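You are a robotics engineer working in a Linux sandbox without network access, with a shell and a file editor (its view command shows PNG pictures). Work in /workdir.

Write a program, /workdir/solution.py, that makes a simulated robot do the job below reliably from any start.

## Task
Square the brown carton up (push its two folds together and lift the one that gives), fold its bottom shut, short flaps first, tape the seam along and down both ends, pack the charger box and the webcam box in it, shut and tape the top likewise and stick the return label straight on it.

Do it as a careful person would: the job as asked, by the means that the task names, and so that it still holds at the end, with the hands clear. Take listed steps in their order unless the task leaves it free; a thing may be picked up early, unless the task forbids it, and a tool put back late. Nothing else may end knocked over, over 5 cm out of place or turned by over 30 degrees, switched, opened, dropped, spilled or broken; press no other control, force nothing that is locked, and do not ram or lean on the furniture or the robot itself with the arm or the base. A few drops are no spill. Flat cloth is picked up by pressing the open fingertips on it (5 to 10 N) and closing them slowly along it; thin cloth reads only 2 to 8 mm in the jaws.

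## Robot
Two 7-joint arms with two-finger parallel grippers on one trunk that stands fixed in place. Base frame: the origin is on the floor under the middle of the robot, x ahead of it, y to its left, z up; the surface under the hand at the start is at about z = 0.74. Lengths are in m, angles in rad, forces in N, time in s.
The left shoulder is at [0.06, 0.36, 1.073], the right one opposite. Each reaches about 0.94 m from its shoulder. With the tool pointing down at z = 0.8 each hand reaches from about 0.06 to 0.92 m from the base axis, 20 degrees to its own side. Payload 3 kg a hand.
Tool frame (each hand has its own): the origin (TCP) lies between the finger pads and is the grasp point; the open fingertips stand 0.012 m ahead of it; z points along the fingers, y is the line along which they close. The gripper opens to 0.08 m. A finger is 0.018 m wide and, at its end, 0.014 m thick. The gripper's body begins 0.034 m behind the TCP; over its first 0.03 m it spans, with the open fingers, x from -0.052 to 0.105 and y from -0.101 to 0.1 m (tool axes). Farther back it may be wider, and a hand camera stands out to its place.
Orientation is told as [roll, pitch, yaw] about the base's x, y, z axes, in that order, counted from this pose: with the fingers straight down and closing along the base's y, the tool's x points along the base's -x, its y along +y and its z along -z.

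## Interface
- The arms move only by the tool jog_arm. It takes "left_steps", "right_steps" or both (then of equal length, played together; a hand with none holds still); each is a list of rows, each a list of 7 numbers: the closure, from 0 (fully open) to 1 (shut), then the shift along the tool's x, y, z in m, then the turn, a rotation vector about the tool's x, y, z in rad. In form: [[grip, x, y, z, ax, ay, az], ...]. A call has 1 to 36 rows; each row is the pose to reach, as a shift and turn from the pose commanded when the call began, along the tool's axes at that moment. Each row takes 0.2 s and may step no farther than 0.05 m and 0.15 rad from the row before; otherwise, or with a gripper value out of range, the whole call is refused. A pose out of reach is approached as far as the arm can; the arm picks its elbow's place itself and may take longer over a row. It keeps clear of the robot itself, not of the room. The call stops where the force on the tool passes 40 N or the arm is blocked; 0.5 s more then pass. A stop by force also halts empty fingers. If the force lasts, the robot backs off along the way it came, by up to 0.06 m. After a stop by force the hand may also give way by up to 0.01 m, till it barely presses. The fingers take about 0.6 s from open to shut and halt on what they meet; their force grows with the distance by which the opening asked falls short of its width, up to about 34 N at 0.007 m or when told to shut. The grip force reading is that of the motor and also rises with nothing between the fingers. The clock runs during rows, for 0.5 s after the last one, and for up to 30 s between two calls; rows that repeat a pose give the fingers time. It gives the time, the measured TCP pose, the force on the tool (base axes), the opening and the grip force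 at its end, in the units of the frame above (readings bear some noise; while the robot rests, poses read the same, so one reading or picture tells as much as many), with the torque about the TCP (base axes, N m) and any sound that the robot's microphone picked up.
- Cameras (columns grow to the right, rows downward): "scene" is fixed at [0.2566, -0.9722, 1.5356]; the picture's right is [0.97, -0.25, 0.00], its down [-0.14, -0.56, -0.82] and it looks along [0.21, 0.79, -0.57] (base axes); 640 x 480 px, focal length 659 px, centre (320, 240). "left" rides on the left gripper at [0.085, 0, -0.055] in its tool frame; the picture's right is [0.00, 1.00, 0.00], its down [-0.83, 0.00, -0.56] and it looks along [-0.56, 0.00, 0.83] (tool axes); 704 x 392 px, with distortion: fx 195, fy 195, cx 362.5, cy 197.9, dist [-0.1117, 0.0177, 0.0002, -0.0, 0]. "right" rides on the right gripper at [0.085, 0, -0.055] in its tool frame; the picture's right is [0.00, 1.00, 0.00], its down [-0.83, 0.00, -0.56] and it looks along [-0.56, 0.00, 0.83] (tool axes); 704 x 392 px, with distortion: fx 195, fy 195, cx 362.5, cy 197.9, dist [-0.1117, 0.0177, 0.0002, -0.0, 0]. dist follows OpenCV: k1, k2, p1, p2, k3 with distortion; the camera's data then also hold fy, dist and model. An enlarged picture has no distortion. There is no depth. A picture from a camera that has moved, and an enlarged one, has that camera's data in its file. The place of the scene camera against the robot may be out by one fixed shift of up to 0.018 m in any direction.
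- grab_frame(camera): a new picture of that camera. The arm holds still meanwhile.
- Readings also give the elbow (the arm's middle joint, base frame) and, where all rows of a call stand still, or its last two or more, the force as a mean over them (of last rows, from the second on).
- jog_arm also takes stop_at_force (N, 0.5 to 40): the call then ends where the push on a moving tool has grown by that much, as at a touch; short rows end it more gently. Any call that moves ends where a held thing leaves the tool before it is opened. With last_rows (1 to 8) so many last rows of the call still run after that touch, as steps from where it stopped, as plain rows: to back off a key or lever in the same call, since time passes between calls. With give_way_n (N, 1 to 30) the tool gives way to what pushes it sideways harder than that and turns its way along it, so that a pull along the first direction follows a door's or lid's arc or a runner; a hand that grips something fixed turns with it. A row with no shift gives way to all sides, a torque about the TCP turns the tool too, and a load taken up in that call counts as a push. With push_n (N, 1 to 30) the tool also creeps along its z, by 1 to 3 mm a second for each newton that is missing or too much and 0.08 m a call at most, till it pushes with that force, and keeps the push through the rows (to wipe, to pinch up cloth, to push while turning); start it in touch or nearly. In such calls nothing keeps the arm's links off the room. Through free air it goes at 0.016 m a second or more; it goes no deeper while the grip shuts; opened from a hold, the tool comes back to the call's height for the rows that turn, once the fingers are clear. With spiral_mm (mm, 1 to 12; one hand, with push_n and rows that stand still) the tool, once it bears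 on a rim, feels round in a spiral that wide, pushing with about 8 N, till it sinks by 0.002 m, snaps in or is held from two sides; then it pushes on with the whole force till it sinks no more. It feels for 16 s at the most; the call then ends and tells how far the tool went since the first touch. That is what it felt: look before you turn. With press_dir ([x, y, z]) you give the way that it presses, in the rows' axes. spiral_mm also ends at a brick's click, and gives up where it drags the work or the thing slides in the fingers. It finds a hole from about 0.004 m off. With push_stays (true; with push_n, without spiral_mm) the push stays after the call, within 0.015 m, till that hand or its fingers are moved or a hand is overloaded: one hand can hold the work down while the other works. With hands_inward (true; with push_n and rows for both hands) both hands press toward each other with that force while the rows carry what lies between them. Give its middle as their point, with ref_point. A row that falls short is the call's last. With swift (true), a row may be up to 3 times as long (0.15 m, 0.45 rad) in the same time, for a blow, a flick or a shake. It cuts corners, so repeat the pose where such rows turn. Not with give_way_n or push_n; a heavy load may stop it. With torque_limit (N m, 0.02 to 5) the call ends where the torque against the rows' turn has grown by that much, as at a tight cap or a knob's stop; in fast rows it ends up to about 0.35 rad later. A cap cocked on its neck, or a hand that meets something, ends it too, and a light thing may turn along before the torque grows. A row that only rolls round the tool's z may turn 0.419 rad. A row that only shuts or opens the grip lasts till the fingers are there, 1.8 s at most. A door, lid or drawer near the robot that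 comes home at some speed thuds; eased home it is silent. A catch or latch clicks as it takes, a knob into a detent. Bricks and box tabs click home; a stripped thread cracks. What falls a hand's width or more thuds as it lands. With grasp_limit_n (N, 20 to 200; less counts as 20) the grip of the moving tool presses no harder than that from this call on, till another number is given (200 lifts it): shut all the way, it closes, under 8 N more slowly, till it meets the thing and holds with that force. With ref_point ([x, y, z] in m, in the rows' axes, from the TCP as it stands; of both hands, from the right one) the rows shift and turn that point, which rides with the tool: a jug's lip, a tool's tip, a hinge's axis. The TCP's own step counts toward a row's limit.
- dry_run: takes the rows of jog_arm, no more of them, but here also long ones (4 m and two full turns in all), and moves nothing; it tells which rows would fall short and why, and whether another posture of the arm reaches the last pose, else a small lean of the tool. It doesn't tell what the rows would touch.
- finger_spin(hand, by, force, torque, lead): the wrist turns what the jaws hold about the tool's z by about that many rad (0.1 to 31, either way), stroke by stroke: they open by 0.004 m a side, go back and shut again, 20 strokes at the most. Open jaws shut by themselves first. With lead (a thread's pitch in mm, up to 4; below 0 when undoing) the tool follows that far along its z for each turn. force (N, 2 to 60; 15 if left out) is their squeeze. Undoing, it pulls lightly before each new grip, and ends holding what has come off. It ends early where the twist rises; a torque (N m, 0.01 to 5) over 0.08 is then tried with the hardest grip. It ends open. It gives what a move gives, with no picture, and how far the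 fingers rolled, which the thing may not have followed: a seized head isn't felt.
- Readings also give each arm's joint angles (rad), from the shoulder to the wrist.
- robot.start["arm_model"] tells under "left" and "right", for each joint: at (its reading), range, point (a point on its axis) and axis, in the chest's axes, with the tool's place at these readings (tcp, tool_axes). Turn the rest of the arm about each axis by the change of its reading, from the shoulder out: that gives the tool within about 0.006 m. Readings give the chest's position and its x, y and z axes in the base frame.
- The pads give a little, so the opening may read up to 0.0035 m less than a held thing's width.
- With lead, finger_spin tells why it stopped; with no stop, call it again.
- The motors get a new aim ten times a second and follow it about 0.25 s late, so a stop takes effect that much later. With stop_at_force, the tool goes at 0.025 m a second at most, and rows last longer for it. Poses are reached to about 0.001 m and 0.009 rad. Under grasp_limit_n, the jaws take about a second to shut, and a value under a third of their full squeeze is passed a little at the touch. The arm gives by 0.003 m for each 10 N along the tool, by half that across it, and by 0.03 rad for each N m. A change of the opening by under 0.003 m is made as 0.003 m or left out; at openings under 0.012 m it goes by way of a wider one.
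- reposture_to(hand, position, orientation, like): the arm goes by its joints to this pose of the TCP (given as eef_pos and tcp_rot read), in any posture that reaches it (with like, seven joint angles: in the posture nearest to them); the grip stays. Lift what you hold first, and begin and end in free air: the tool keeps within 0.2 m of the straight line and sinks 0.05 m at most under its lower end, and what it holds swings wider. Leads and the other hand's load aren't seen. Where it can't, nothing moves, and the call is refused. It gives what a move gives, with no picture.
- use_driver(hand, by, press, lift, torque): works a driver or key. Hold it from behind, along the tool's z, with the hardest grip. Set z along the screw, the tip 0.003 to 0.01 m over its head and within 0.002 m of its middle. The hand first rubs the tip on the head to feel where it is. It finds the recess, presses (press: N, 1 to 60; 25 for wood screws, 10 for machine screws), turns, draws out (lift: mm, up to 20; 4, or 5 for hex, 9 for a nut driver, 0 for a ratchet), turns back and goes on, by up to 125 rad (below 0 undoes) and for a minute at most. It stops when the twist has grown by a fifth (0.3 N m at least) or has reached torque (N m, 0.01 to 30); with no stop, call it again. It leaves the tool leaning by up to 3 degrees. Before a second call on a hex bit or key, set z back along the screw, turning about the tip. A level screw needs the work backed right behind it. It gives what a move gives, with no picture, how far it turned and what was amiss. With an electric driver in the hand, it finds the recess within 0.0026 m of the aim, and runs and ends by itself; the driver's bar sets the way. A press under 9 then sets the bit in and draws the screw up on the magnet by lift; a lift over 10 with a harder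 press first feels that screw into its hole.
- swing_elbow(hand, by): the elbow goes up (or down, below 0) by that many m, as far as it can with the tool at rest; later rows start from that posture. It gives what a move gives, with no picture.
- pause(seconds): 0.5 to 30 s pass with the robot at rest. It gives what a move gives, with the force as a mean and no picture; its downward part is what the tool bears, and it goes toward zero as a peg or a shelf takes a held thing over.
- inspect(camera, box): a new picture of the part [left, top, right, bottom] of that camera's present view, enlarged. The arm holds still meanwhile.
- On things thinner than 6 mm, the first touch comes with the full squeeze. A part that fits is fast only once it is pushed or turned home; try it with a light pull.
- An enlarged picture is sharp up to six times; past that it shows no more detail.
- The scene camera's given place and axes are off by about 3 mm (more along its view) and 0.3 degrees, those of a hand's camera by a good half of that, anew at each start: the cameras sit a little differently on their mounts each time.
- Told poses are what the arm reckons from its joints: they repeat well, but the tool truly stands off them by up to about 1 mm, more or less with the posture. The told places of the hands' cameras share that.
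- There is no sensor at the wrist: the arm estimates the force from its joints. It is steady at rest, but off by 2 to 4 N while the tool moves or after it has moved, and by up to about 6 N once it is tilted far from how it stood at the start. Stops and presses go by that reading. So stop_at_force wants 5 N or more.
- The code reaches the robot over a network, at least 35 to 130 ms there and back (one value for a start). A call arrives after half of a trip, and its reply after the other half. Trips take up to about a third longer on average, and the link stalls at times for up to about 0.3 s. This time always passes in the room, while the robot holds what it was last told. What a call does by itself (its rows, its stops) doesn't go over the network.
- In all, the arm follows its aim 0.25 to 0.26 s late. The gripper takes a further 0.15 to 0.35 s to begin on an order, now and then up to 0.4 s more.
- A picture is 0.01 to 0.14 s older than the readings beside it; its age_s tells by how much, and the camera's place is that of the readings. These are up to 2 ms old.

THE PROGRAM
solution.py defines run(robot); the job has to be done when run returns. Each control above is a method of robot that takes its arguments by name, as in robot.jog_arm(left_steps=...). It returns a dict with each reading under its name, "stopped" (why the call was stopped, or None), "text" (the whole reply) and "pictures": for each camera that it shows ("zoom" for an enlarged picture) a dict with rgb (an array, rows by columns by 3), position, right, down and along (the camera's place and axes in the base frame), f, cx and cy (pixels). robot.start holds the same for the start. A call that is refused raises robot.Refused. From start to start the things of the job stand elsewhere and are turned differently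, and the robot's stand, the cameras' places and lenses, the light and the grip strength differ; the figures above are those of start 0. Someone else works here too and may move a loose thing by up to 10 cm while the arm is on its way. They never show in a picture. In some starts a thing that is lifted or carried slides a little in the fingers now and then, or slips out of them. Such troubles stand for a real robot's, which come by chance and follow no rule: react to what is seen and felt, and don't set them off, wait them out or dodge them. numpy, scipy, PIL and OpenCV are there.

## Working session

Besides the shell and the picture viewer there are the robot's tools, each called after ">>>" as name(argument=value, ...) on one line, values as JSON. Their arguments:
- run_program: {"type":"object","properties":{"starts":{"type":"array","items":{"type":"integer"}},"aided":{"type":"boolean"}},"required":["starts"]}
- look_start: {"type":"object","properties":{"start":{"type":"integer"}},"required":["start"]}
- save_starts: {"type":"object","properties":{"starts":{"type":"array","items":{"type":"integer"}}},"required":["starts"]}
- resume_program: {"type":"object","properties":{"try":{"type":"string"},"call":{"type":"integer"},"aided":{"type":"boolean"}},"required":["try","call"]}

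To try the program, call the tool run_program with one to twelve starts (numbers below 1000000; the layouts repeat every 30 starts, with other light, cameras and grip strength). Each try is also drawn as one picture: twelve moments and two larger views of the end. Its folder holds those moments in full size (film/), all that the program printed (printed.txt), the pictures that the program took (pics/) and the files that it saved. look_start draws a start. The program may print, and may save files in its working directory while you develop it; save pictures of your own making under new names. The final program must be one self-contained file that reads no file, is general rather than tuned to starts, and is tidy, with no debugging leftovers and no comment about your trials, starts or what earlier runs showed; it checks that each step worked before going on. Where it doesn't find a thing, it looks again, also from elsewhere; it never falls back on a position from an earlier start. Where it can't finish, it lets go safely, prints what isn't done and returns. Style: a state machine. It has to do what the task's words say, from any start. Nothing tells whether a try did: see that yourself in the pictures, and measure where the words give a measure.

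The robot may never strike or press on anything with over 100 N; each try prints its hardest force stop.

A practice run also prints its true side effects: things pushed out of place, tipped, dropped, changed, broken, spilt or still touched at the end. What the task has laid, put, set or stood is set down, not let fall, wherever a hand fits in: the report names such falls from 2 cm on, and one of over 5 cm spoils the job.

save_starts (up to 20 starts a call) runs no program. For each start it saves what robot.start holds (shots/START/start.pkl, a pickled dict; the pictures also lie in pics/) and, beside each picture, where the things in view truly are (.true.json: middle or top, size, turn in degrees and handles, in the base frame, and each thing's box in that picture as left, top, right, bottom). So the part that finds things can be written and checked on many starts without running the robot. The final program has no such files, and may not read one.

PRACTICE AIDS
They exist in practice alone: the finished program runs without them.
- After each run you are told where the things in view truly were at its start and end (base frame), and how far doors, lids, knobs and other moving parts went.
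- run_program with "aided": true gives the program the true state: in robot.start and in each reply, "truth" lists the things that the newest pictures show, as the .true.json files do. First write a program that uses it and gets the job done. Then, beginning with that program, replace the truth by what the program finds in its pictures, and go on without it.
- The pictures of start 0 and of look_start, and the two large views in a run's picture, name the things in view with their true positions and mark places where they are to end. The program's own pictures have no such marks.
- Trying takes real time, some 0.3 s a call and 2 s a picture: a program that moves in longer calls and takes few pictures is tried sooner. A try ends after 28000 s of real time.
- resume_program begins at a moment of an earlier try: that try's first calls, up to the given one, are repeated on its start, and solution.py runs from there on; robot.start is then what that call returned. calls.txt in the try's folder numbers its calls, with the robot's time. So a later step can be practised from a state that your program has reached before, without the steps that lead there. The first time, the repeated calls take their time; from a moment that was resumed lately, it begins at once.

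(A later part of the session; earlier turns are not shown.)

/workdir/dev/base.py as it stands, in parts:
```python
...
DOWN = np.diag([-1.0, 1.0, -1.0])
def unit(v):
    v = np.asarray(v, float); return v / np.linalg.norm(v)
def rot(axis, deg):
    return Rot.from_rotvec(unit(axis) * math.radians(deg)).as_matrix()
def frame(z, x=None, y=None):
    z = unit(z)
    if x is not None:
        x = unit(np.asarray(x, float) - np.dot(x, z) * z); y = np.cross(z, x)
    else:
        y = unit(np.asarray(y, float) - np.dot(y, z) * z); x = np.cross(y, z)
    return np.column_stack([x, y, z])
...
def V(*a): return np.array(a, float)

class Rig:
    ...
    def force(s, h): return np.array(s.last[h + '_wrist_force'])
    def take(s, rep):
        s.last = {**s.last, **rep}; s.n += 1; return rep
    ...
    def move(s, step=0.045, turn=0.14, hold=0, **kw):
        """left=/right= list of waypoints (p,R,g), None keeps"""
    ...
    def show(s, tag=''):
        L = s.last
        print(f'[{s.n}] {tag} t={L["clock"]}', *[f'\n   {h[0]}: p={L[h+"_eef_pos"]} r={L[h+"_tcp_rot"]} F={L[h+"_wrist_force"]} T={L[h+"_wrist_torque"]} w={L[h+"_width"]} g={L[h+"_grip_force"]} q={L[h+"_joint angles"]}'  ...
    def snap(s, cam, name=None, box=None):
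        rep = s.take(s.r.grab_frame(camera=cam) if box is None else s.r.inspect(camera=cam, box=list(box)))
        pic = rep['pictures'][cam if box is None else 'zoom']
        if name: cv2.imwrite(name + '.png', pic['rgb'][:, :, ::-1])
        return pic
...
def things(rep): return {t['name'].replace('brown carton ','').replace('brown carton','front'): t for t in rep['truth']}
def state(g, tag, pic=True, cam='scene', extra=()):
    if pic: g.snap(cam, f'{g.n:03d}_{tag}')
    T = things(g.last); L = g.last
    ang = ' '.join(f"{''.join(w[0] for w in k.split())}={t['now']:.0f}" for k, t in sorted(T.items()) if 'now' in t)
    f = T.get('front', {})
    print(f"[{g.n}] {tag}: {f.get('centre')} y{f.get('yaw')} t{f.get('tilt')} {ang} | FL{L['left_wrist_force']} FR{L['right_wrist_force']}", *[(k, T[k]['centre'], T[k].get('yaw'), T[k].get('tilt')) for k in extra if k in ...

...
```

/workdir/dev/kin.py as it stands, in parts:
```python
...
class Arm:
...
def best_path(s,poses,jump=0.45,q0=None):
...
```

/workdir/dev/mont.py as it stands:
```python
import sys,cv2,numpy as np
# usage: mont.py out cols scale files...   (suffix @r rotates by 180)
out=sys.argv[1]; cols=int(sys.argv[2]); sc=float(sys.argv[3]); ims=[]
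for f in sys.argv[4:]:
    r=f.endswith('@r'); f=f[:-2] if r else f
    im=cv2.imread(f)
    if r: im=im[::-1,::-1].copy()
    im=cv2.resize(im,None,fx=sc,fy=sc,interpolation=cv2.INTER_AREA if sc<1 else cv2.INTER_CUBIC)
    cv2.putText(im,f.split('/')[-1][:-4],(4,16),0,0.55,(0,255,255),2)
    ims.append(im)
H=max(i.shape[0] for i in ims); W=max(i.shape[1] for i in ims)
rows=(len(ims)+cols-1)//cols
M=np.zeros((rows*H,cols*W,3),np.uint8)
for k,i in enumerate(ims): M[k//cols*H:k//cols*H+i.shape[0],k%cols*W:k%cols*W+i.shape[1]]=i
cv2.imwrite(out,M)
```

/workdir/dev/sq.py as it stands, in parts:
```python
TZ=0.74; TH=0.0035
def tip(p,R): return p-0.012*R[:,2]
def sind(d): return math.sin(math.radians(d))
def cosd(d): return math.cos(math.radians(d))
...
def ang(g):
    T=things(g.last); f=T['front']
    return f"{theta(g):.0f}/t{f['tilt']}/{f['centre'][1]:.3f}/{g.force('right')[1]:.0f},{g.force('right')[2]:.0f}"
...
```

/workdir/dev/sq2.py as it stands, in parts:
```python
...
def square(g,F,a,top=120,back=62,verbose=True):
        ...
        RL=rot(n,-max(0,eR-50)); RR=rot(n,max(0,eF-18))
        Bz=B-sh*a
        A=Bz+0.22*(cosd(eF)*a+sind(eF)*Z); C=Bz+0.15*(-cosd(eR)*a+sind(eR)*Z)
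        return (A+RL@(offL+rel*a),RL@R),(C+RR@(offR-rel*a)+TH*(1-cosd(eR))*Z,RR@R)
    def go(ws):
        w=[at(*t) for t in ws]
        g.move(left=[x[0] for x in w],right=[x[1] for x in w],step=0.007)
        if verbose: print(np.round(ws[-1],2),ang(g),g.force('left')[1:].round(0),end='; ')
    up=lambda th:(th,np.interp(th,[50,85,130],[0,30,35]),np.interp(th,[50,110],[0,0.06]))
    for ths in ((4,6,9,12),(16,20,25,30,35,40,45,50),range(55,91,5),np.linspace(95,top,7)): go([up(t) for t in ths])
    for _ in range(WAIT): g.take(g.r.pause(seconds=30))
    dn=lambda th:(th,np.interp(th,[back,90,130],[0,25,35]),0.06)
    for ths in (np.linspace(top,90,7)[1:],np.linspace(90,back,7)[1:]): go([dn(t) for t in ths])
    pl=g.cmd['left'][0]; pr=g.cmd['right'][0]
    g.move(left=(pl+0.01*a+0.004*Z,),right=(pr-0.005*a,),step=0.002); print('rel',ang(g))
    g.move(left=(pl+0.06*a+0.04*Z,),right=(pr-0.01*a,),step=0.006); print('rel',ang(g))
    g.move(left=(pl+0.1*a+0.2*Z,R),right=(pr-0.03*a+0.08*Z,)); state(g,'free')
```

>>> resume_program(try="runs/017_start16", call=25, aided=true)

```text
start 16: the program ran to its end; ended at 264 s after 63 calls; force stops 3, the hardest at 50 N; side effects: none; picture: runs/018_start16/film.png
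truly, at the start (base frame, m): brown carton middle [0.47, -0.055, 0.742], turned -90.0 degrees; charger box middle [0.385, 0.165, 0.758], turned -86.0 degrees; brown carton inside top [0.425, -0.055, 0.818], turned -90.0 degrees; webcam box middle [0.491, 0.202, 0.76], turned 108.0 degrees; return label middle [0.65, 0.185, 0.815], turned -90.0 degrees; carton leaflet middle [0.759, -0.13, 0.882], turned -90.0 degrees; brown carton back top flap middle [0.559, -0.205, 0.751], turned to 0.0 degrees (shut 90.0, open 0.0); brown carton front top flap middle [0.559, -0.055, 0.742], turned to 0.0 degrees (shut 90.0, open 0.0); brown carton back wall middle [0.47, -0.205, 0.751], turned to 178.0 degrees (shut 90.0, open 0.0); brown carton left top flap middle [0.555, -0.02, 0.748], turned to 0.0 degrees (shut 90.0, open 0.0); label feeder middle [0.676, 0.185, 0.777], turned -90.0 degrees; brown carton right top flap middle [0.555, -0.24, 0.744], turned to -0.0 degrees (shut 90.0, open 0.0); brown carton left wall middle [0.47, -0.02, 0.748], turned to 2.0 degrees (shut 90.0, open 0.0); brown carton right wall middle [0.47, -0.24, 0.744], turned to 2.0 degrees (shut 90.0, open 0.0); brown carton back bottom flap middle [0.381, -0.205, 0.751], turned to 0.0 degrees (shut 90.0, open 0.0); brown carton front bottom flap middle [0.381, -0.055, 0.742], turned to 0.0 degrees (shut 90.0, open 0.0)
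truly, at the end (base frame, m): brown carton middle [0.466, -0.152, 0.742], turned -90.0 degrees; charger box middle [0.385, 0.165, 0.758], turned -86.0 degrees; brown carton inside top [0.421, -0.152, 0.818], turned -90.0 degrees; webcam box middle [0.491, 0.202, 0.76], turned 108.0 degrees; return label middle [0.65, 0.185, 0.815], turned -90.0 degrees; brown carton right wall middle [0.467, -0.272, 0.818], turned to 83.2 degrees (shut 90.0, open 0.0); brown carton back wall middle [0.466, -0.169, 0.894], turned to 96.8 degrees (shut 90.0, open 0.0); brown carton right bottom flap middle [0.382, -0.273, 0.818], turned to 0.0 degrees (shut 90.0, open 0.0); brown carton right top flap middle [0.552, -0.272, 0.818], turned to 0.0 degrees (shut 90.0, open 0.0); brown carton back bottom flap middle [0.377, -0.17, 0.894], turned to 0.1 degrees (shut 90.0, open 0.0); brown carton back top flap middle [0.555, -0.169, 0.894], turned to 0.1 degrees (shut 90.0, open 0.0); red tape gun middle [0.504, -0.426, 0.769], turned 2.0 degrees; brown carton front bottom flap middle [0.377, -0.152, 0.742], turned to 0.1 degrees (shut 90.0, open 0.0); brown carton front top flap middle [0.555, -0.151, 0.742], turned to 0.1 degrees (shut 90.0, open 0.0); brown carton left wall middle [0.465, -0.049, 0.818], turned to 83.2 degrees (shut 90.0, open 0.0); brown carton left bottom flap middle [0.38, -0.049, 0.818], turned to -0.0 degrees (shut 90.0, open 0.0)
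truly, parts that move: brown carton back top flap turns from 90 (shut) to 0 (open) degrees: 0 at the start, 0 to 0.1 on the way, 0.1 at the end; brown carton front top flap turns from 90 (shut) to 0 (open) degrees: 0 at the start, 0 to 0.2 on the way, 0.1 at the end; brown carton back wall turns from 90 (shut) to 0 (open) degrees: 178 at the start, 45 to 178 on the way, 96.8 at the end; brown carton left top flap turns from 90 (shut) to 0 (open) degrees: 0 at the start, 0 to 0 on the way, -0 at the end; brown carton right top flap turns from 90 (shut) to 0 (open) degrees: -0 at the start, -0 to -0 on the way, 0 at the end; brown carton left wall turns from 90 (shut) to 0 (open) degrees: 2 at the start, 2 to 135.1 on the way, 83.2 at the end; brown carton right wall turns from 90 (shut) to 0 (open) degrees: 2 at the start, 2 to 135.1 on the way, 83.2 at the end; brown carton back bottom flap turns from 90 (shut) to 0 (open) degrees: 0 at the start, 0 to 0.1 on the way, 0.1 at the end
[2] pre: [0.47, -0.134, 0.742] y-90.0 t0 bbf=0 btf=0 bw=106 fbf=-0 ftf=0 lw=74 rbf=-0 rtf=-0 rw=74 | FL[1.7, -0.8, -1.7] FR[-1.1, 0.4, 1.1]
press 74/t0/-0.134/-1,8; 90 89/t0/-0.134/0,10; 110 110/t0/-0.134/4,8; 130 133/t0/-0.142/2,-0; 120 121/t0/-0.138/2,-0; 110 113/t0/-0.139/2,0; 100 101/t0/-0.138/1,-1; 90 91/t0/-0.138/1,-1; 80 84/t0/-0.137/3,-2; 70 77/t0/-0.137/1,3; done 77/t0/-0.137/2,-1
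[16] pre: [0.469, -0.137, 0.742] y-90.0 t0 bbf=0 btf=0 bw=103 fbf=0 ftf=0 ltf=0 lw=77 rbf=-0 rtf=-0 rw=77 | FL[1.2, -0.3, -1.9] FR[1.2, 2.4, -0.7]
press 77/t0/-0.137/-0,12; 90 89/t0/-0.137/-0,9; 110 110/t0/-0.137/5,10; 130 132/t0/-0.145/-0,0; 120 122/t0/-0.143/2,-1; 110 113/t0/-0.142/2,-0; 100 102/t0/-0.142/1,-1; 90 92/t0/-0.142/2,-0; 80 89/t0/-0.142/1,-1; 70 81/t0/-0.142/2,7; done 81/t0/-0.142/1,-2
[31] pre: [0.469, -0.142, 0.742] y-90.0 t0 bbf=0 btf=0 bw=99 fbf=0 ftf=0 ltf=-0 lw=81 rbf=0 rtf=0 rw=81 | FL[1.3, -0.8, -1.9] FR[0.3, 0.8, -1.5]
press 81/t0/-0.142/-1,9; 90 90/t0/-0.142/1,9; 110 110/t0/-0.142/4,9; STOPPED 37 stopped in row 14 (right hand): the force on the tool passed its limit at 47 N (the readings are from after the stop); the commanded pose is now the measured one
150 135/t0/-0.145/3,4; 140 135/t0/-0.143/-11,31; 130 132/t0/-0.147/2,-0; 120 122/t0/-0.146/1,0; 110 113/t0/-0.147/3,2; 100 102/t0/-0.146/1,-1; 90 92/t0/-0.146/3,-1; 80 92/t0/-0.146/2,-2; 70 84/t0/-0.146/1,10; done 83/t0/-0.146/2,-1
[47] pre: [0.467, -0.146, 0.742] y-90.0 t0 bbf=0 btf=0 bw=97 fbf=0 ftf=0 ltf=-0 lw=83 rbf=0 rtf=0 rw=83 | FL[1.6, -1.8, -2.0] FR[0.4, 2.4, -0.6]
press 84/t0/-0.146/-0,12; 90 90/t0/-0.146/-0,12; 110 110/t0/-0.146/4,10; STOPPED 53 stopped in row 14 (right hand): the force on the tool passed its limit at 50 N (the readings are from after the stop); the commanded pose is now the measured one
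150 135/t0/-0.148/2,2; 140 135/t0/-0.145/-8,31; 130 132/t0/-0.151/1,-1; 120 122/t0/-0.151/2,0; 110 114/t0/-0.152/2,0; 100 102/t0/-0.152/3,0; 90 93/t0/-0.152/2,-0; 80 93/t0/-0.152/1,1; 70 84/t0/-0.152/1,12; done 83/t0/-0.152/1,-1
```

```bash
cd /workdir
cat dev/k1.py | head -40; cat > dev/k2.py <<'EOF'
import sys; sys.path.insert(0,'/workdir/dev')
from kin import *
def clamp(c,a,side,phi,delta):
    f=np.cross(a,Z)  # forward
    d=math.cos(math.radians(phi))*-Z+math.sin(math.radians(phi))*f
    z=-side*a*math.cos(math.radians(delta))+d*math.sin(math.radians(delta))
    R=frame(z,x=d)
    return c+side*0.113*a-0.012*z,R
for h,side in (('left',1),('right',-1)):
    A=Arm(h)
    for yaw in (-20,0,20,45):
      for delta in (25,40):
        out=[]
        for p0,p1 in ((70,-20),(45,-45),(20,-70)):
            a=rot(Z,yaw)@Y
            ps=[clamp(V(0.47,-0.13,0.85+0.05*math.sin(math.pi*k/10)),a,side,p0+(p1-p0)*k/10,delta) for k in range(11)]
            sc,Q,E=best_path(A,ps)
            out.append(f'{sc:.2f} '+(str(Q[0])+str(Q[-1]) if sc>-8 and p0==45 else ''))
        print(h,yaw,delta,*out)
EOF
python3 dev/k2.py
```

```text
from kin import *
a=Arm('right')
q,W,E=allik(a,V(0.5,-0.2,0.9),DOWN); print(len(q),max(np.linalg.norm(a.fk(x)[0]-V(0.5,-0.2,0.9)) for x in q))
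def gunpose(roller,t,beta,ug=0.04,flip=False,dl=0):
    b=math.radians(beta); u=-(math.cos(b)*Z+math.sin(b)*t); tz=np.cross(t,Z); w=-tz; v=np.cross(w,u)
    p=roller-(0.233-ug)*u+0.034*v
    return p,frame(tz*math.cos(math.radians(dl))+u*math.sin(math.radians(dl)),x=u if flip else -u)
if __name__=='__main__':
 for dl in (0,30):
  for flip in (False,True):
   for yaw in (0,30,60,90,120,150,180):
    t=rot(Z,yaw)@Y
    res=[]; best=None
    for c in (V(0.45,-0.1,0),V(0.54,-0.1,0),V(0.45,-0.22,0)):
      for H in (0.107,0.18):
        top=c+V(0,0,0.74+H); k=dict(flip=flip,dl=dl,ug=0.04 if dl==0 else 0)
        ws=[gunpose(top-0.125*t-0.05*Z,t,-15,**k),gunpose(top-0.125*t+0.0125*Z,t,-10,**k),gunpose(top+0.0125*Z,t,10,**k),gunpose(top+0.125*t+0.0125*Z,t,55,**k),gunpose(top+0.125*t-0.06*Z,t,55,**k),gunpose(top+0.135*t-0.06*Z,t,25,**k)]
        sc,Q,E=best_path(a,dense(ws,0.04,0.2))
        res.append(f'{sc:.2f}' if E is not None else f'-{Q}-')
        if E is not None and best is None: best=(Q[0],Q[-4],E[0])
    print(dl,flip,yaw,*res, *(best or []),flush=True)
left -20 25 0.07  0.41 [-0.74  1.31  1.25  2.27  0.77  0.15 -3.22][ 0.13  0.76  0.28  1.79  1.01  1.36 -1.66] 0.83 
left -20 40 0.11  0.29 [-0.69  1.3   1.17  2.42 -0.01 -0.29 -2.45][-0.42  1.17  1.04  1.73  0.05  1.17 -1.08] 0.76 
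left 0 25 0.02  0.24 [-1.57 -0.64  2.2   2.5   2.54  1.35 -3.41][-2.1  -0.66  2.48  2.17  1.75  1.58 -1.83] 0.50 
left 0 40 -9.00  0.09 [ 1.53  0.45 -0.8   2.46  2.66  0.88 -3.55][-0.03  0.6   0.51  2.09  1.03  1.01 -1.56] 0.65 
left 20 25 -9.00  -9.00  0.14 
left 20 40 0.01  -9.00  0.21 
left 45 25 -9.00  -9.00  -9.00 
left 45 40 0.22  0.21 [ 2.55  1.52 -1.08  2.28  2.28  0.08 -1.35][ 2.04  0.7  -1.16  2.58  2.56  1.17 -1.49] 0.23 
right -20 25 0.08  0.11 [-1.79  1.62  0.88  2.58 -2.74 -0.01 -0.29][-1.84  1.61  1.06  2.66 -0.73  0.65 -0.65] 0.23 
right -20 40 0.00  0.07 [ 1.2  -1.65 -2.25  2.76 -2.79  0.38 -0.29][ 1.38 -1.65 -1.96  2.56 -0.86  0.92 -0.46] 0.23 
right 0 25 0.21  0.32 [ 1.55 -1.18 -1.89  2.72  0.72  0.24 -3.31][ 2.37 -0.57 -2.52  2.3   0.8   1.24 -1.8 ] 0.46 
right 0 40 0.18  0.32 [ 1.54 -1.38 -2.21  2.58 -1.96 -0.02 -0.99][ 1.74 -1.38 -1.89  2.26 -0.42  1.15 -0.87] 0.39 
right 20 25 0.31  0.61 [-1.38  1.11  1.15  2.43  0.34  0.66 -3.02][-0.47  0.71  0.42  1.93  0.59  1.53 -1.76] 0.73 
right 20 40 0.29  0.46 [-1.39  0.98  1.25  2.58  0.6   0.33 -3.17][-0.34  0.66  0.37  1.88  0.43  1.53 -1.71] 0.63 
right 45 25 0.35  0.63 [-0.99  1.1   1.02  1.97  0.21  1.17 -3.  ][-0.12  0.95  0.24  1.4   0.42  1.92 -1.8 ] 0.62 
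right 45 40 0.36  0.68 [-1.13  1.04  1.12  2.2   0.16  0.81 -2.95][-0.15  0.92  0.38  1.41  0.15  1.86 -1.76] 0.57 
```

```bash
cd /workdir; cat > dev/k2.py <<'EOF'
import sys; sys.path.insert(0,'/workdir/dev')
from kin import *
def clamp(c,a,side,roll,delta):
    f=np.cross(a,Z)  # forward
    x=math.cos(math.radians(roll))*Z+math.sin(math.radians(roll))*f
    R=frame(-side*a,x=x); R=R@rot(Y,-delta*math.cos(math.radians(roll)))
    return c+side*0.113*a-0.012*R[:,2],R
if __name__=='__main__':
  print(Arm('left').rng)
  for h,side in (('left',1),('right',-1)):
    A=Arm(h)
    for c in (V(0.47,-0.13,0),V(0.52,-0.05,0)):
     for yaw in (-20,0,20,45):
        out=[]
        for p0,p1 in ((0,180),(0,-180)):
            a=rot(Z,yaw)@Y
            ps=[clamp(c+Z*(0.84+0.1*math.sin(math.pi*k/16)),a,side,p0+(p1-p0)*k/16,20) for k in range(17)]
            sc,Q,E=best_path(A,ps)
            out.append(f'{sc:.2f} '+(str(Q[0])+str(Q[-1]) if sc>-8 else ''))
        print(h,c[:2],yaw,*out)
EOF
python3 dev/k2.py; python3 - <<'EOF'
import json,glob,numpy as np
for s in range(30):
    T={}
    for f in sorted(glob.glob(f'/workdir/shots/{s}/pics/*.true.json')):
        for t in json.load(open(f))['things']: T[t['name']]=t
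    F=T['brown carton']; y=np.radians(F['yaw']); a=-np.array([np.cos(y),np.sin(y)]); f=np.array([a[1],-a[0]]); c=np.array(F['centre'][:2])-0.075*a
    o=f"{s:2d} mid={c.round(2)} yaw={F['yaw']+90:4.0f}"
    for n in ('charger box','webcam box','label feeder','red tape gun','carton leaflet'):
        if n in T:
            d=np.array(T[n]['centre'][:2])-c; o+=f" | {n.split()[0][:4]} {d@f:5.2f} {d@a:5.2f} {(T[n]['yaw']-F['yaw']+180)%360-180:4.0f}"
        else: o+=' | '+' '*21
    print(o)
EOF
```

```text
[[-2.86  2.86]
 [-1.73  1.73]
 [-2.86  2.86]
 [ 0.1   3.04]
 [-2.86  2.86]
 [-0.58  3.12]
 [-3.65  2.08]]
left [ 0.47 -0.13] -20 -9.00  0.86 [0.06 0.66 0.37 2.03 1.29 1.07 0.57][-0.35  0.85  0.83  2.06  0.97  0.8  -2.45]
left [ 0.47 -0.13] 0 0.12 [ 2.4  -1.26 -1.87  2.33  1.19  0.08  0.4 ][ 2.44 -1.61 -1.85  1.9   2.67 -0.35  1.81] 0.65 [-0.6   0.97  1.13  2.29  1.51  0.36  0.26][-0.24  0.61  0.75  2.3   1.73  0.74 -2.86]
left [ 0.47 -0.13] 20 0.09 [ 2.52 -0.98 -2.01  2.38  2.52  0.46 -0.61][ 2.37 -1.32 -1.96  2.31  2.77  0.29  1.98] 0.18 [-0.28  0.57  0.86  2.46  2.44  0.73 -0.15][ 0.87  0.35 -0.21  2.52  2.5   1.03 -2.91]
left [ 0.47 -0.13] 45 -9.00  -9.00 
left [ 0.52 -0.05] -20 -9.00  0.95 [0.15 0.67 0.08 1.93 1.25 1.3  0.57][-0.28  0.76  0.57  1.96  0.98  1.06 -2.47]
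left [ 0.52 -0.05] 0 -9.00  0.64 [-0.55  0.7   0.85  2.28  1.4   0.72  0.42][-0.86  1.08  1.17  2.33  0.94  0.35 -2.5 ]
left [ 0.52 -0.05] 20 0.17 [ 2.25 -1.11 -1.93  2.36  2.2   0.25 -0.46][ 2.16 -1.44 -1.92  2.23  2.7   0.02  1.91] 0.48 [-0.87  1.07  1.2   2.37  2.18  0.28 -0.41][-0.09  0.4   0.47  2.49  2.18  0.91 -3.  ]
left [ 0.52 -0.05] 45 -9.00  -9.00 
right [ 0.47 -0.13] -20 -9.00  0.17 [ 1.72 -0.73 -1.93  2.74  1.45  0.56  0.16][ 1.45 -1.27 -1.95  2.86  0.44  0.06 -2.31]
right [ 0.47 -0.13] 0 -9.00  0.45 [ 0.37  0.44 -0.52  2.45  1.43  1.47  0.28][-1.15  0.65  0.96  2.5   0.95  0.85 -2.64]
right [ 0.47 -0.13] 20 -9.00  0.81 [ 0.58  0.73 -0.74  2.1   1.29  1.8   0.28][-1.07  0.9   0.96  2.2   0.4   1.04 -2.33]
right [ 0.47 -0.13] 45 -9.00  0.87 [-0.03  0.79  0.03  1.67  0.72  1.72  0.47][-0.37  0.85  0.43  1.7   0.5   1.59 -2.52]
right [ 0.52 -0.05] -20 0.20 [-1.19  1.06  1.26  2.53  1.68  0.24 -0.03][-1.25  1.53  1.23  2.25  2.65 -0.21  1.81] 0.38 [ 1.91 -1.16 -1.86  2.52  1.65  0.15 -0.05][ 2.34 -0.51 -2.24  2.57  1.84  0.77 -3.02]
right [ 0.52 -0.05] 0 -9.00  0.57 [-0.23  0.47  0.28  2.32  1.41  1.12  0.4 ][-1.19  1.14  1.17  2.43  0.45  0.44 -2.21]
right [ 0.52 -0.05] 20 -9.00  0.93 [ 0.26  0.66 -0.24  1.96  1.23  1.53  0.47][-0.58  0.78  0.67  2.01  0.77  1.12 -2.45]
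right [ 0.52 -0.05] 45 -9.00  0.68 [0.07 0.94 0.05 1.41 0.81 1.74 0.62][-0.32  1.04  0.59  1.44  0.43  1.56 -2.33]
 0 mid=[ 0.52 -0.11] yaw=  21 | char  0.03  0.29  165 | webc  0.17  0.21  119 | labe  0.31  0.18  -25 |                       | cart  0.26 -0.12  -21
 1 mid=[ 0.51 -0.22] yaw=  -2 | char -0.13  0.27  -12 | webc  0.05  0.29  102 |                       |                       | cart  0.24 -0.02    2
 2 mid=[ 0.42 -0.23] yaw=   0 | char -0.10  0.30  106 | webc  0.05  0.28 -134 | labe  0.21  0.32    0 | red  0.03 -0.30   92 | cart  0.29 -0.00    0
 3 mid=[ 0.5  -0.09] yaw= -11 | char -0.18  0.29 -113 | webc -0.03  0.36   68 | labe  0.11  0.35   11 | red  0.06 -0.28  103 | cart  0.25  0.06   11
 4 mid=[ 0.46 -0.18] yaw=  -5 | char -0.13  0.28 -166 | webc  0.02  0.31  -28 | labe  0.17  0.33    9 | red  0.02 -0.26  102 | cart  0.25  0.02    4Traceback (most recent call last):
  File "<stdin>", line 6, in <module>
KeyError: 'brown carton'
```

```bash
cd /workdir; python3 - <<'EOF'
s=open('dev/sq2.py').read()
i=s.index("    up=lambda")
s=s[:i]+'''    up=lambda th:(th,np.interp(th,[50,85,130],[0,30,35]),np.interp(th,[50,110],[0,0.085]))
    for ths in ((4,6,9,12),(16,20,25,30,35,40,45,50),range(55,91,5),np.linspace(95,top,7)): go([up(t) for t in ths])
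    g.take(g.r.pause(seconds=20))
    dn=lambda th:(th,np.interp(th,[88,96,106,130],[8,10.5,14,35]),0.085)
    for ths in (np.linspace(top,106,7)[1:],(101,96),(92,88)): go([dn(t) for t in ths])
    pl=g.cmd['left'][0]; pr=g.cmd['right'][0]
    g.move(left=(pl+0.01*a,),right=(pr,),step=0.002); print('rel',ang(g))
    g.move(left=[(pl+0.03*a+0.06*Z,),(pl+0.07*a+0.2*Z,R)],right=[(pr-0.01*a+0.01*Z,),(pr-0.03*a+0.08*Z,)]); state(g,'free')
def clamp(c,a,side,roll,delta,gap):
    f=np.cross(a,Z); d=delta*cosd(roll)
    R=frame(-side*a,x=cosd(roll)*Z+sind(roll)*f)@rot(Y,-d)
    return c+side*(0.1135+gap+0.008*abs(sind(d)))*a-0.012*R[:,2],R
def both(c,a,roll,delta,gap,grip=0.55): return {h:(*clamp(c,a,s,roll,delta,gap),grip) for h,s in (('left',1),('right',-1))}
def seq(ws): return {h:[w[h] for w in ws] for h in ('left','right')}
def squeeze(g,c,a,roll,delta,want=11):
    gap=0.002
    while gap>-0.012:
        gap-=0.0015; g.move(**both(c,a,roll,delta,gap),step=0.004)
        fl,fr=g.force('left')@a,-g.force('right')@a; print(f'gap {gap:.4f} {fl:.0f} {fr:.0f}',end='; ')
        if (fl+fr)/2>want: break
    return gap
def turn1(g,F,a,dest,a2):
    f=np.cross(a,Z); c=F.copy(); c[2]=TZ+0.108; r0,r1,dl=-120,-30,40
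    g.move(**seq([both(c+0.15*Z,a,r0,dl,0.03),both(c,a,r0,dl,0.03)])); g.show(); state(g,'t1pre')
    gap=squeeze(g,c,a,r0,dl); state(g,'t1sq')
    end=dest+0.031*np.cross(a2,Z); end[2]=TZ+0.1265
    ws=[both(c+0.03*Z,a,r0,dl,gap)]
    for k in range(1,11):
        u=k/10; p=c+(end-c)*u; p[2]=TZ+0.138+0.045*math.sin(math.pi*min(u,0.85))
        ws.append(both(p,unit(a+(a2-a)*u),r0+(r1-r0)*u,dl,gap))
    g.move(**seq(ws[:6]),step=0.015,turn=0.08); state(g,'t1mid')
    g.move(**seq(ws[6:]),step=0.015,turn=0.08); state(g,'t1end')
    g.move(**both(end,a2,r1,dl,gap),step=0.006); state(g,'t1down')
    g.move(**both(end,a2,r1,dl,0.02),step=0.005)
    g.move(**both(end+0.15*Z,a2,r1,dl,0.05)); state(g,'t1free'); g.show()
'''
s=s.replace("top=120","top=130")
open('dev/sq2.py','w').write(s)
EOF
cat > dev/e5.py <<'EOF'
def run(robot):
    g=Rig(robot)
    T=things(robot.start); F=V(*T['front']['centre']); a=-rot(Z,T['front']['yaw'])@X
    square(g,F,a)
    T=things(g.last); F=V(*T['front']['centre']); a=-rot(Z,T['front']['yaw'])@X
    turn1(g,F,a,V(0.48,-0.12,0),Y)
EOF
cat dev/base.py dev/sq.py dev/sq2.py dev/e5.py > solution.py
```

```text
(no output)
```

>>> run_program(starts=[16], aided=true)

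```text
start 16: the program ran to its end; ended at 79 s after 38 calls; force stops 1, the hardest at 40 N; side effects: none; picture: runs/019_start16/film.png
truly, at the start (base frame, m): brown carton middle [0.47, -0.055, 0.742], turned -90.0 degrees; charger box middle [0.385, 0.165, 0.758], turned -86.0 degrees; brown carton inside top [0.425, -0.055, 0.818], turned -90.0 degrees; webcam box middle [0.491, 0.202, 0.76], turned 108.0 degrees; return label middle [0.65, 0.185, 0.815], turned -90.0 degrees; carton leaflet middle [0.759, -0.13, 0.882], turned -90.0 degrees; brown carton back top flap middle [0.559, -0.205, 0.751], turned to 0.0 degrees (shut 90.0, open 0.0); brown carton front top flap middle [0.559, -0.055, 0.742], turned to 0.0 degrees (shut 90.0, open 0.0); brown carton back wall middle [0.47, -0.205, 0.751], turned to 178.0 degrees (shut 90.0, open 0.0); brown carton left top flap middle [0.555, -0.02, 0.748], turned to 0.0 degrees (shut 90.0, open 0.0); label feeder middle [0.676, 0.185, 0.777], turned -90.0 degrees; brown carton right top flap middle [0.555, -0.24, 0.744], turned to -0.0 degrees (shut 90.0, open 0.0); brown carton left wall middle [0.47, -0.02, 0.748], turned to 2.0 degrees (shut 90.0, open 0.0); brown carton right wall middle [0.47, -0.24, 0.744], turned to 2.0 degrees (shut 90.0, open 0.0); brown carton back bottom flap middle [0.381, -0.205, 0.751], turned to 0.0 degrees (shut 90.0, open 0.0); brown carton front bottom flap middle [0.381, -0.055, 0.742], turned to 0.0 degrees (shut 90.0, open 0.0)
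truly, at the end (base frame, m): brown carton middle [0.401, -0.12, 0.866], turned -91.0 degrees; charger box middle [0.385, 0.165, 0.758], turned -86.0 degrees; brown carton inside top [0.478, -0.121, 0.911], turned -91.0 degrees; webcam box middle [0.491, 0.202, 0.76], turned 108.0 degrees; return label middle [0.65, 0.185, 0.815], turned -90.0 degrees; brown carton left bottom flap middle [0.479, -0.008, 0.951], turned to 0.0 degrees (shut 90.0, open 0.0); brown carton right bottom flap middle [0.476, -0.232, 0.951], turned to 0.3 degrees (shut 90.0, open 0.0); brown carton right wall middle [0.476, -0.232, 0.866], turned to 90.8 degrees (shut 90.0, open 0.0); brown carton left wall middle [0.479, -0.008, 0.866], turned to 90.8 degrees (shut 90.0, open 0.0); brown carton back bottom flap middle [0.555, -0.12, 0.955], turned to 0.0 degrees (shut 90.0, open 0.0); brown carton front bottom flap middle [0.401, -0.12, 0.955], turned to 0.0 degrees (shut 90.0, open 0.0); brown carton back wall middle [0.555, -0.12, 0.866], turned to 89.2 degrees (shut 90.0, open 0.0); brown carton right top flap middle [0.476, -0.232, 0.782], turned to -0.0 degrees (shut 90.0, open 0.0); brown carton left top flap middle [0.479, -0.008, 0.782], turned to 0.0 degrees (shut 90.0, open 0.0); red tape gun middle [0.506, -0.425, 0.769], turned 2.0 degrees; brown carton back top flap middle [0.554, -0.12, 0.778], turned to 1.3 degrees (shut 90.0, open 0.0)
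truly, parts that move: brown carton back top flap turns from 90 (shut) to 0 (open) degrees: 0 at the start, 0 to 1.7 on the way, 1.3 at the end; brown carton front top flap turns from 90 (shut) to 0 (open) degrees: 0 at the start, 0 to 0.1 on the way, 0.1 at the end; brown carton back wall turns from 90 (shut) to 0 (open) degrees: 178 at the start, 45.2 to 178 on the way, 89.2 at the end; brown carton left top flap turns from 90 (shut) to 0 (open) degrees: 0 at the start, 0 to 0 on the way, 0 at the end; brown carton right top flap turns from 90 (shut) to 0 (open) degrees: -0 at the start, -0 to -0 on the way, -0 at the end; brown carton left wall turns from 90 (shut) to 0 (open) degrees: 2 at the start, 2 to 134.8 on the way, 90.8 at the end; brown carton right wall turns from 90 (shut) to 0 (open) degrees: 2 at the start, 2 to 134.8 on the way, 90.8 at the end; brown carton back bottom flap turns from 90 (shut) to 0 (open) degrees: 0 at the start, 0 to 0 on the way, 0 at the end
[12.  0.  0.] 12/t0/-0.054/-19,2 [21.  4.]; [50.  0.  0.] 51/t0/-0.055/-8,5 [12.  0.]; [9.000e+01 3.056e+01 6.000e-02] 93/t31/-0.127/-6,1 [7. 3.]; [1.3e+02 3.5e+01 8.0e-02] 135/t36/-0.163/-1,2 [ 3. -1.]; [1.06e+02 1.40e+01 8.00e-02] 111/t15/-0.148/0,5 [ 2. -1.]; [9.60e+01 1.05e+01 8.00e-02] 100/t11/-0.146/-1,10 [ 1. -1.]; [8.8e+01 8.0e+00 8.0e-02] 92/t8/-0.145/-3,12 [4. 1.]; rel 83/t0/-0.144/0,12
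[21] free: [0.47, -0.144, 0.742] y-90.0 t0 bbf=0 btf=0 bw=98 fbf=0 lbf=0 ltf=0 lw=82 rbf=-0 rtf=-0 rw=82 | FL[0.2, -0.7, -2.9] FR[-0.3, 2.7, -0.1]
STOPPED 22 stopped in row 23 (right hand): the force on the tool passed its limit at 40 N (the readings are from after the stop); the commanded pose is now the measured one
[22]  t=60.5 
   l: p=[0.4743, 0.0138, 0.8684] r=[-1.377, -0.488, -0.403] F=[1.6, 0.7, 0.3] T=[0.47, 0.14, -0.23] w=0.0364 g=0.0 q=[-0.054, 0.585, 0.412, 2.19, 1.393, 1.216, -1.63] 
   r: p=[0.4739, -0.3001, 0.871] r=[1.377, -0.501, 0.402] F=[0.3, 3.9, -5.5] T=[0.64, 0.01, -0.1] w=0.0358 g=0.0 q=[1.728, -1.07, -2.056, 2.281, 0.236, 1.162, -1.173]
[23] t1pre: [0.47, -0.144, 0.742] y-90.0 t0 bbf=0 btf=0 bw=98 fbf=0 ftf=0 lbf=0 ltf=0 lw=82 rtf=-0 rw=82 | FL[1.6, 0.7, 0.3] FR[0.3, 3.9, -5.5]
gap 0.0005 1 4; gap -0.0010 3 6; gap -0.0025 6 8; gap -0.0040 9 10; gap -0.0055 11 13; [29] t1sq: [0.471, -0.145, 0.742] y-90.0 t0 bbf=0 btf=0 bw=90 fbf=0 ftf=0 lbf=0 ltf=0 lw=90 | FL[0.6, 10.9, 2.8] FR[-6.0, -13.4, 30.8]
[31] t1mid: [0.412, -0.133, 0.847] y-90.0 t46 bbf=0 btf=0 bw=89 fbf=0 ftf=0 lbf=0 ltf=0 lw=91 rbf=-0 rw=91 | FL[-1.4, 11.8, -1.7] FR[0.4, -10.1, -6.8]
[33] t1end: [0.402, -0.12, 0.899] y-91.0 t91 bbf=0 btf=0 bw=89 fbf=0 ftf=0 lbf=0 ltf=0 lw=91 | FL[0.0, 12.7, -1.1] FR[-0.1, -13.1, -5.3]
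[35] t1down: [0.402, -0.12, 0.866] y-91.0 t90 bbf=0 btf=2 bw=89 fbf=0 ftf=0 lbf=0 ltf=0 lw=91 | FL[0.9, 12.6, 2.3] FR[-1.5, -9.7, -0.2]
[38] t1free: [0.401, -0.12, 0.866] y-91.0 t90 bbf=0 btf=1 bw=89 fbf=0 lbf=0 ltf=0 lw=91 rbf=0 rtf=-0 rw=91 | FL[1.5, 0.9, 0.5] FR[0.1, 1.6, -4.1]
[38]  t=79.3 
   l: p=[0.5061, 0.0585, 1.0237] r=[-0.789, 0.794, 0.949] F=[1.5, 0.9, 0.5] T=[0.29, -0.14, -0.4] w=0.0364 g=0.1 q=[-0.182, -0.12, 0.663, 2.478, 1.803, 0.709, 0.297] 
   r: p=[0.5077, -0.2989, 1.0222] r=[0.787, 0.797, -0.949] F=[0.1, 1.6, -4.1] T=[0.37, -0.18, -0.04] w=0.0358 g=0.0 q=[1.021, -0.522, -1.138, 2.634, 0.937, 0.709, 0.447]
```

View /workdir/runs/019_start16/film.png

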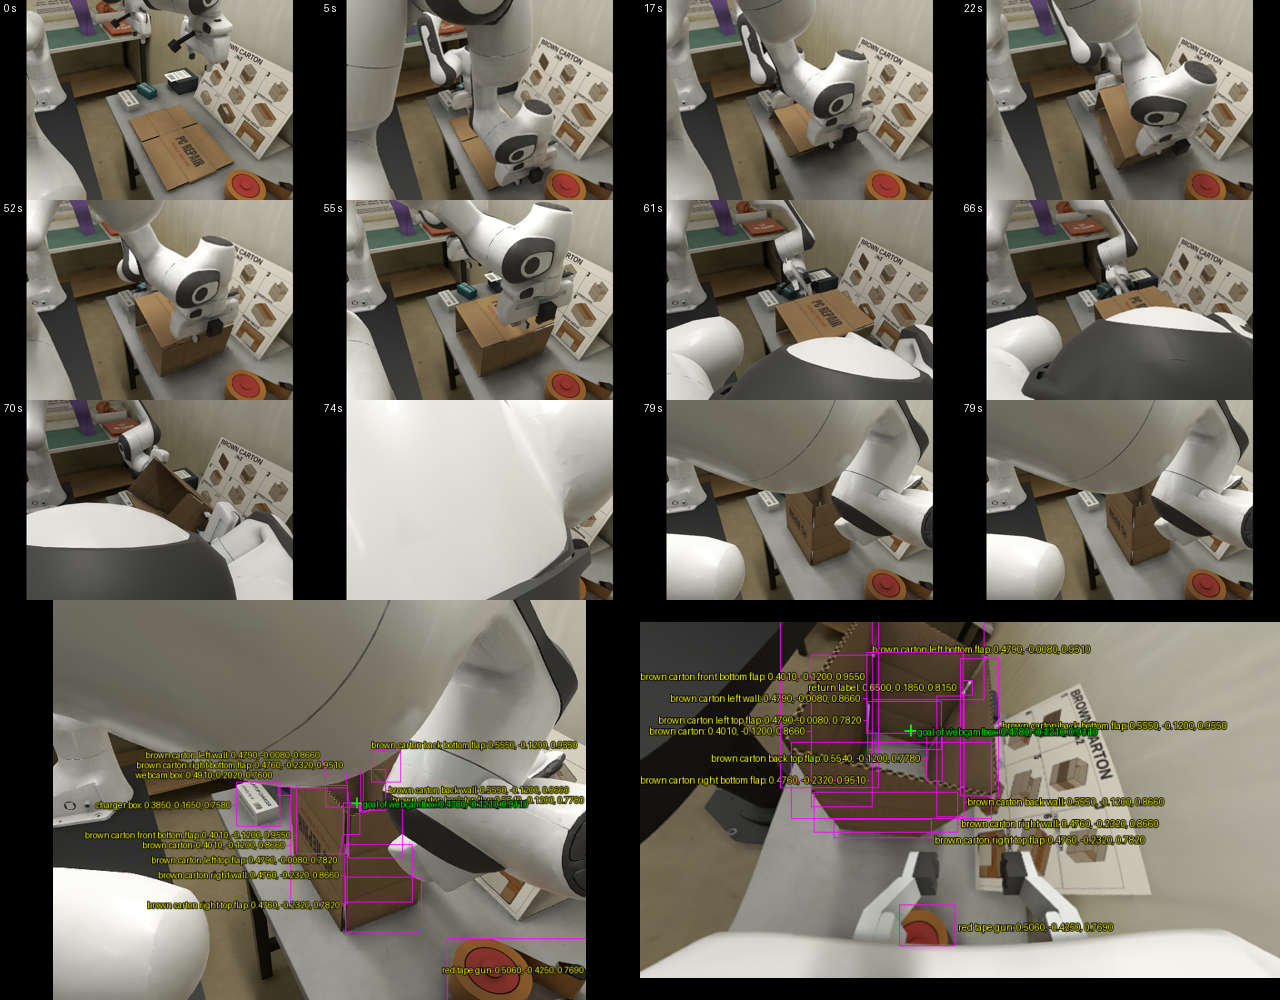

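```bash
cd /workdir; ls runs/019_start16; python3 dev/mont.py tmp/a.png 3 0.8 runs/019_start16/0*_free.png runs/019_start16/0*_t1*.png
```

```text
020_free.png
022_t1pre.png
028_t1sq.png
030_t1mid.png
032_t1end.png
034_t1down.png
037_t1free.png
calls.txt
film
film.png
pics
printed.txt
solution.py
```

View /workdir/tmp/a.png

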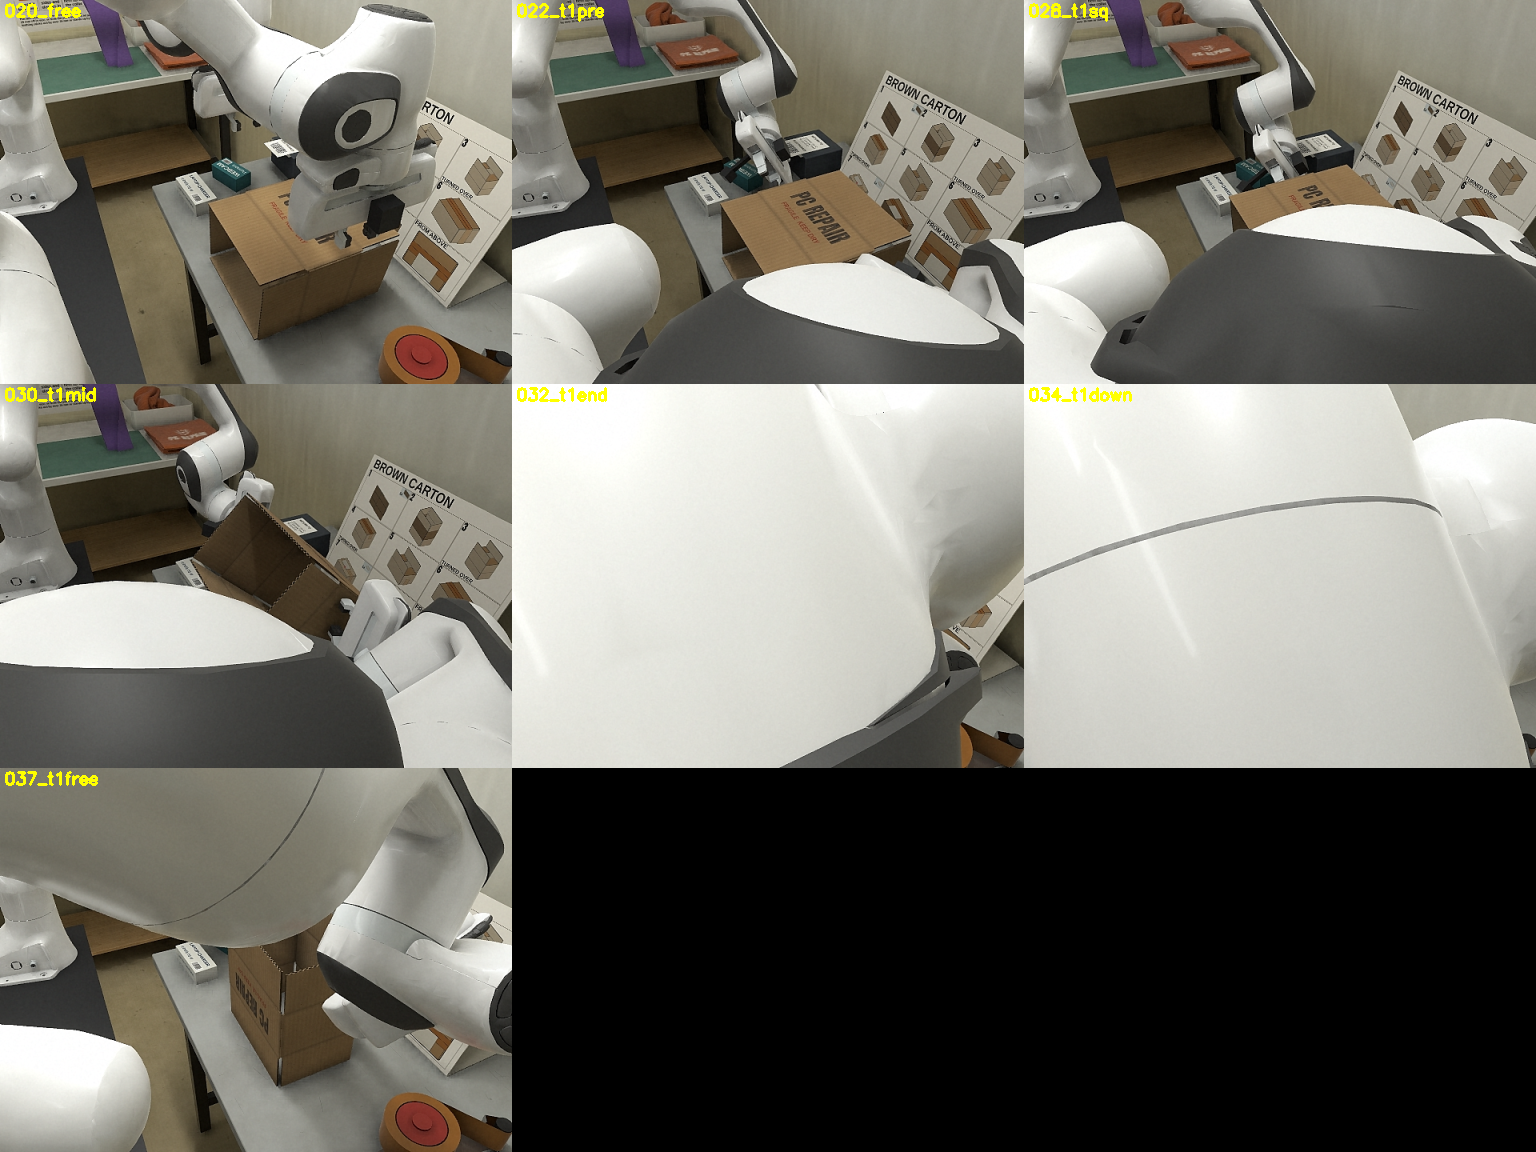

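```bash
cd /workdir
cat > dev/fl.py <<'EOF'
def box(g):
    """centre of the standing carton, its length axis (to the left)"""
    T=things(g.last); F=V(*T['front']['centre']); I=V(*T['inside']['top']) if 'inside' in T else None
    a=-rot(Z,T['front']['yaw'])@X
    if a@V(0.5,1,0)<0: a=-a
    f=np.cross(a,Z); sg=1 if I is None else np.sign((I-F)@f)
    c=F+sg*0.0765*f; return c,a
def straddle(c,a,side,inside,z,swing=15,lean=5):
    """inner fingertip `inside` the end wall's hinge, at height z"""
    f=np.cross(a,Z); R=rot(f,side*-lean)@rot(Z,-side*swing)@frame(-Z,y=a)
    t=c+side*(0.11-inside)*a; t[2]=z
    return tip(t+side*0.047*R[:,1],R),R,0.0
def shorts(g,c,a,H,wait=15):
    def w(i,z): return {h:straddle(c,a,s,i,H+z) for h,s in (('left',1),('right',-1))}
    g.move(**seq([w(-0.035,0.13),w(-0.035,0.055)])); g.show(); state(g,'s0')
    for i,z in ((0.01,0.055),(0.03,0.045),(0.033,0.02),(0.033,0),(0.03,-0.015),(0.028,-0.028)):
        g.move(**w(i,z),step=0.008); state(g,f's{z}',z in(0.045,-0.028))
    g.take(g.r.pause(seconds=wait))
    g.move(**w(0.03,0.01),step=0.008); state(g,'s_up',False)
    g.move(**seq([w(0.03,0.06),w(-0.03,0.14)])); state(g,'s_free')
EOF
cat > dev/e6.py <<'EOF'
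def run(robot):
    g=Rig(robot)
    g.move(left=(V(0.45,0.1,1.1),DOWN,0.0),right=(V(0.45,-0.33,1.1),DOWN,0.0)); state(g,'go')
    c,a=box(g); print(c,a)
    shorts(g,c,a,0.9135)
    g.move(right=(c+V(0,-0.0,0.22),rot(Y,20)@DOWN),left=(V(0.45,0.25,1.1),DOWN)); g.snap('right','top')
EOF
cat dev/base.py dev/sq.py dev/sq2.py dev/fl.py dev/e6.py > solution.py
```

```text
(no output)
```

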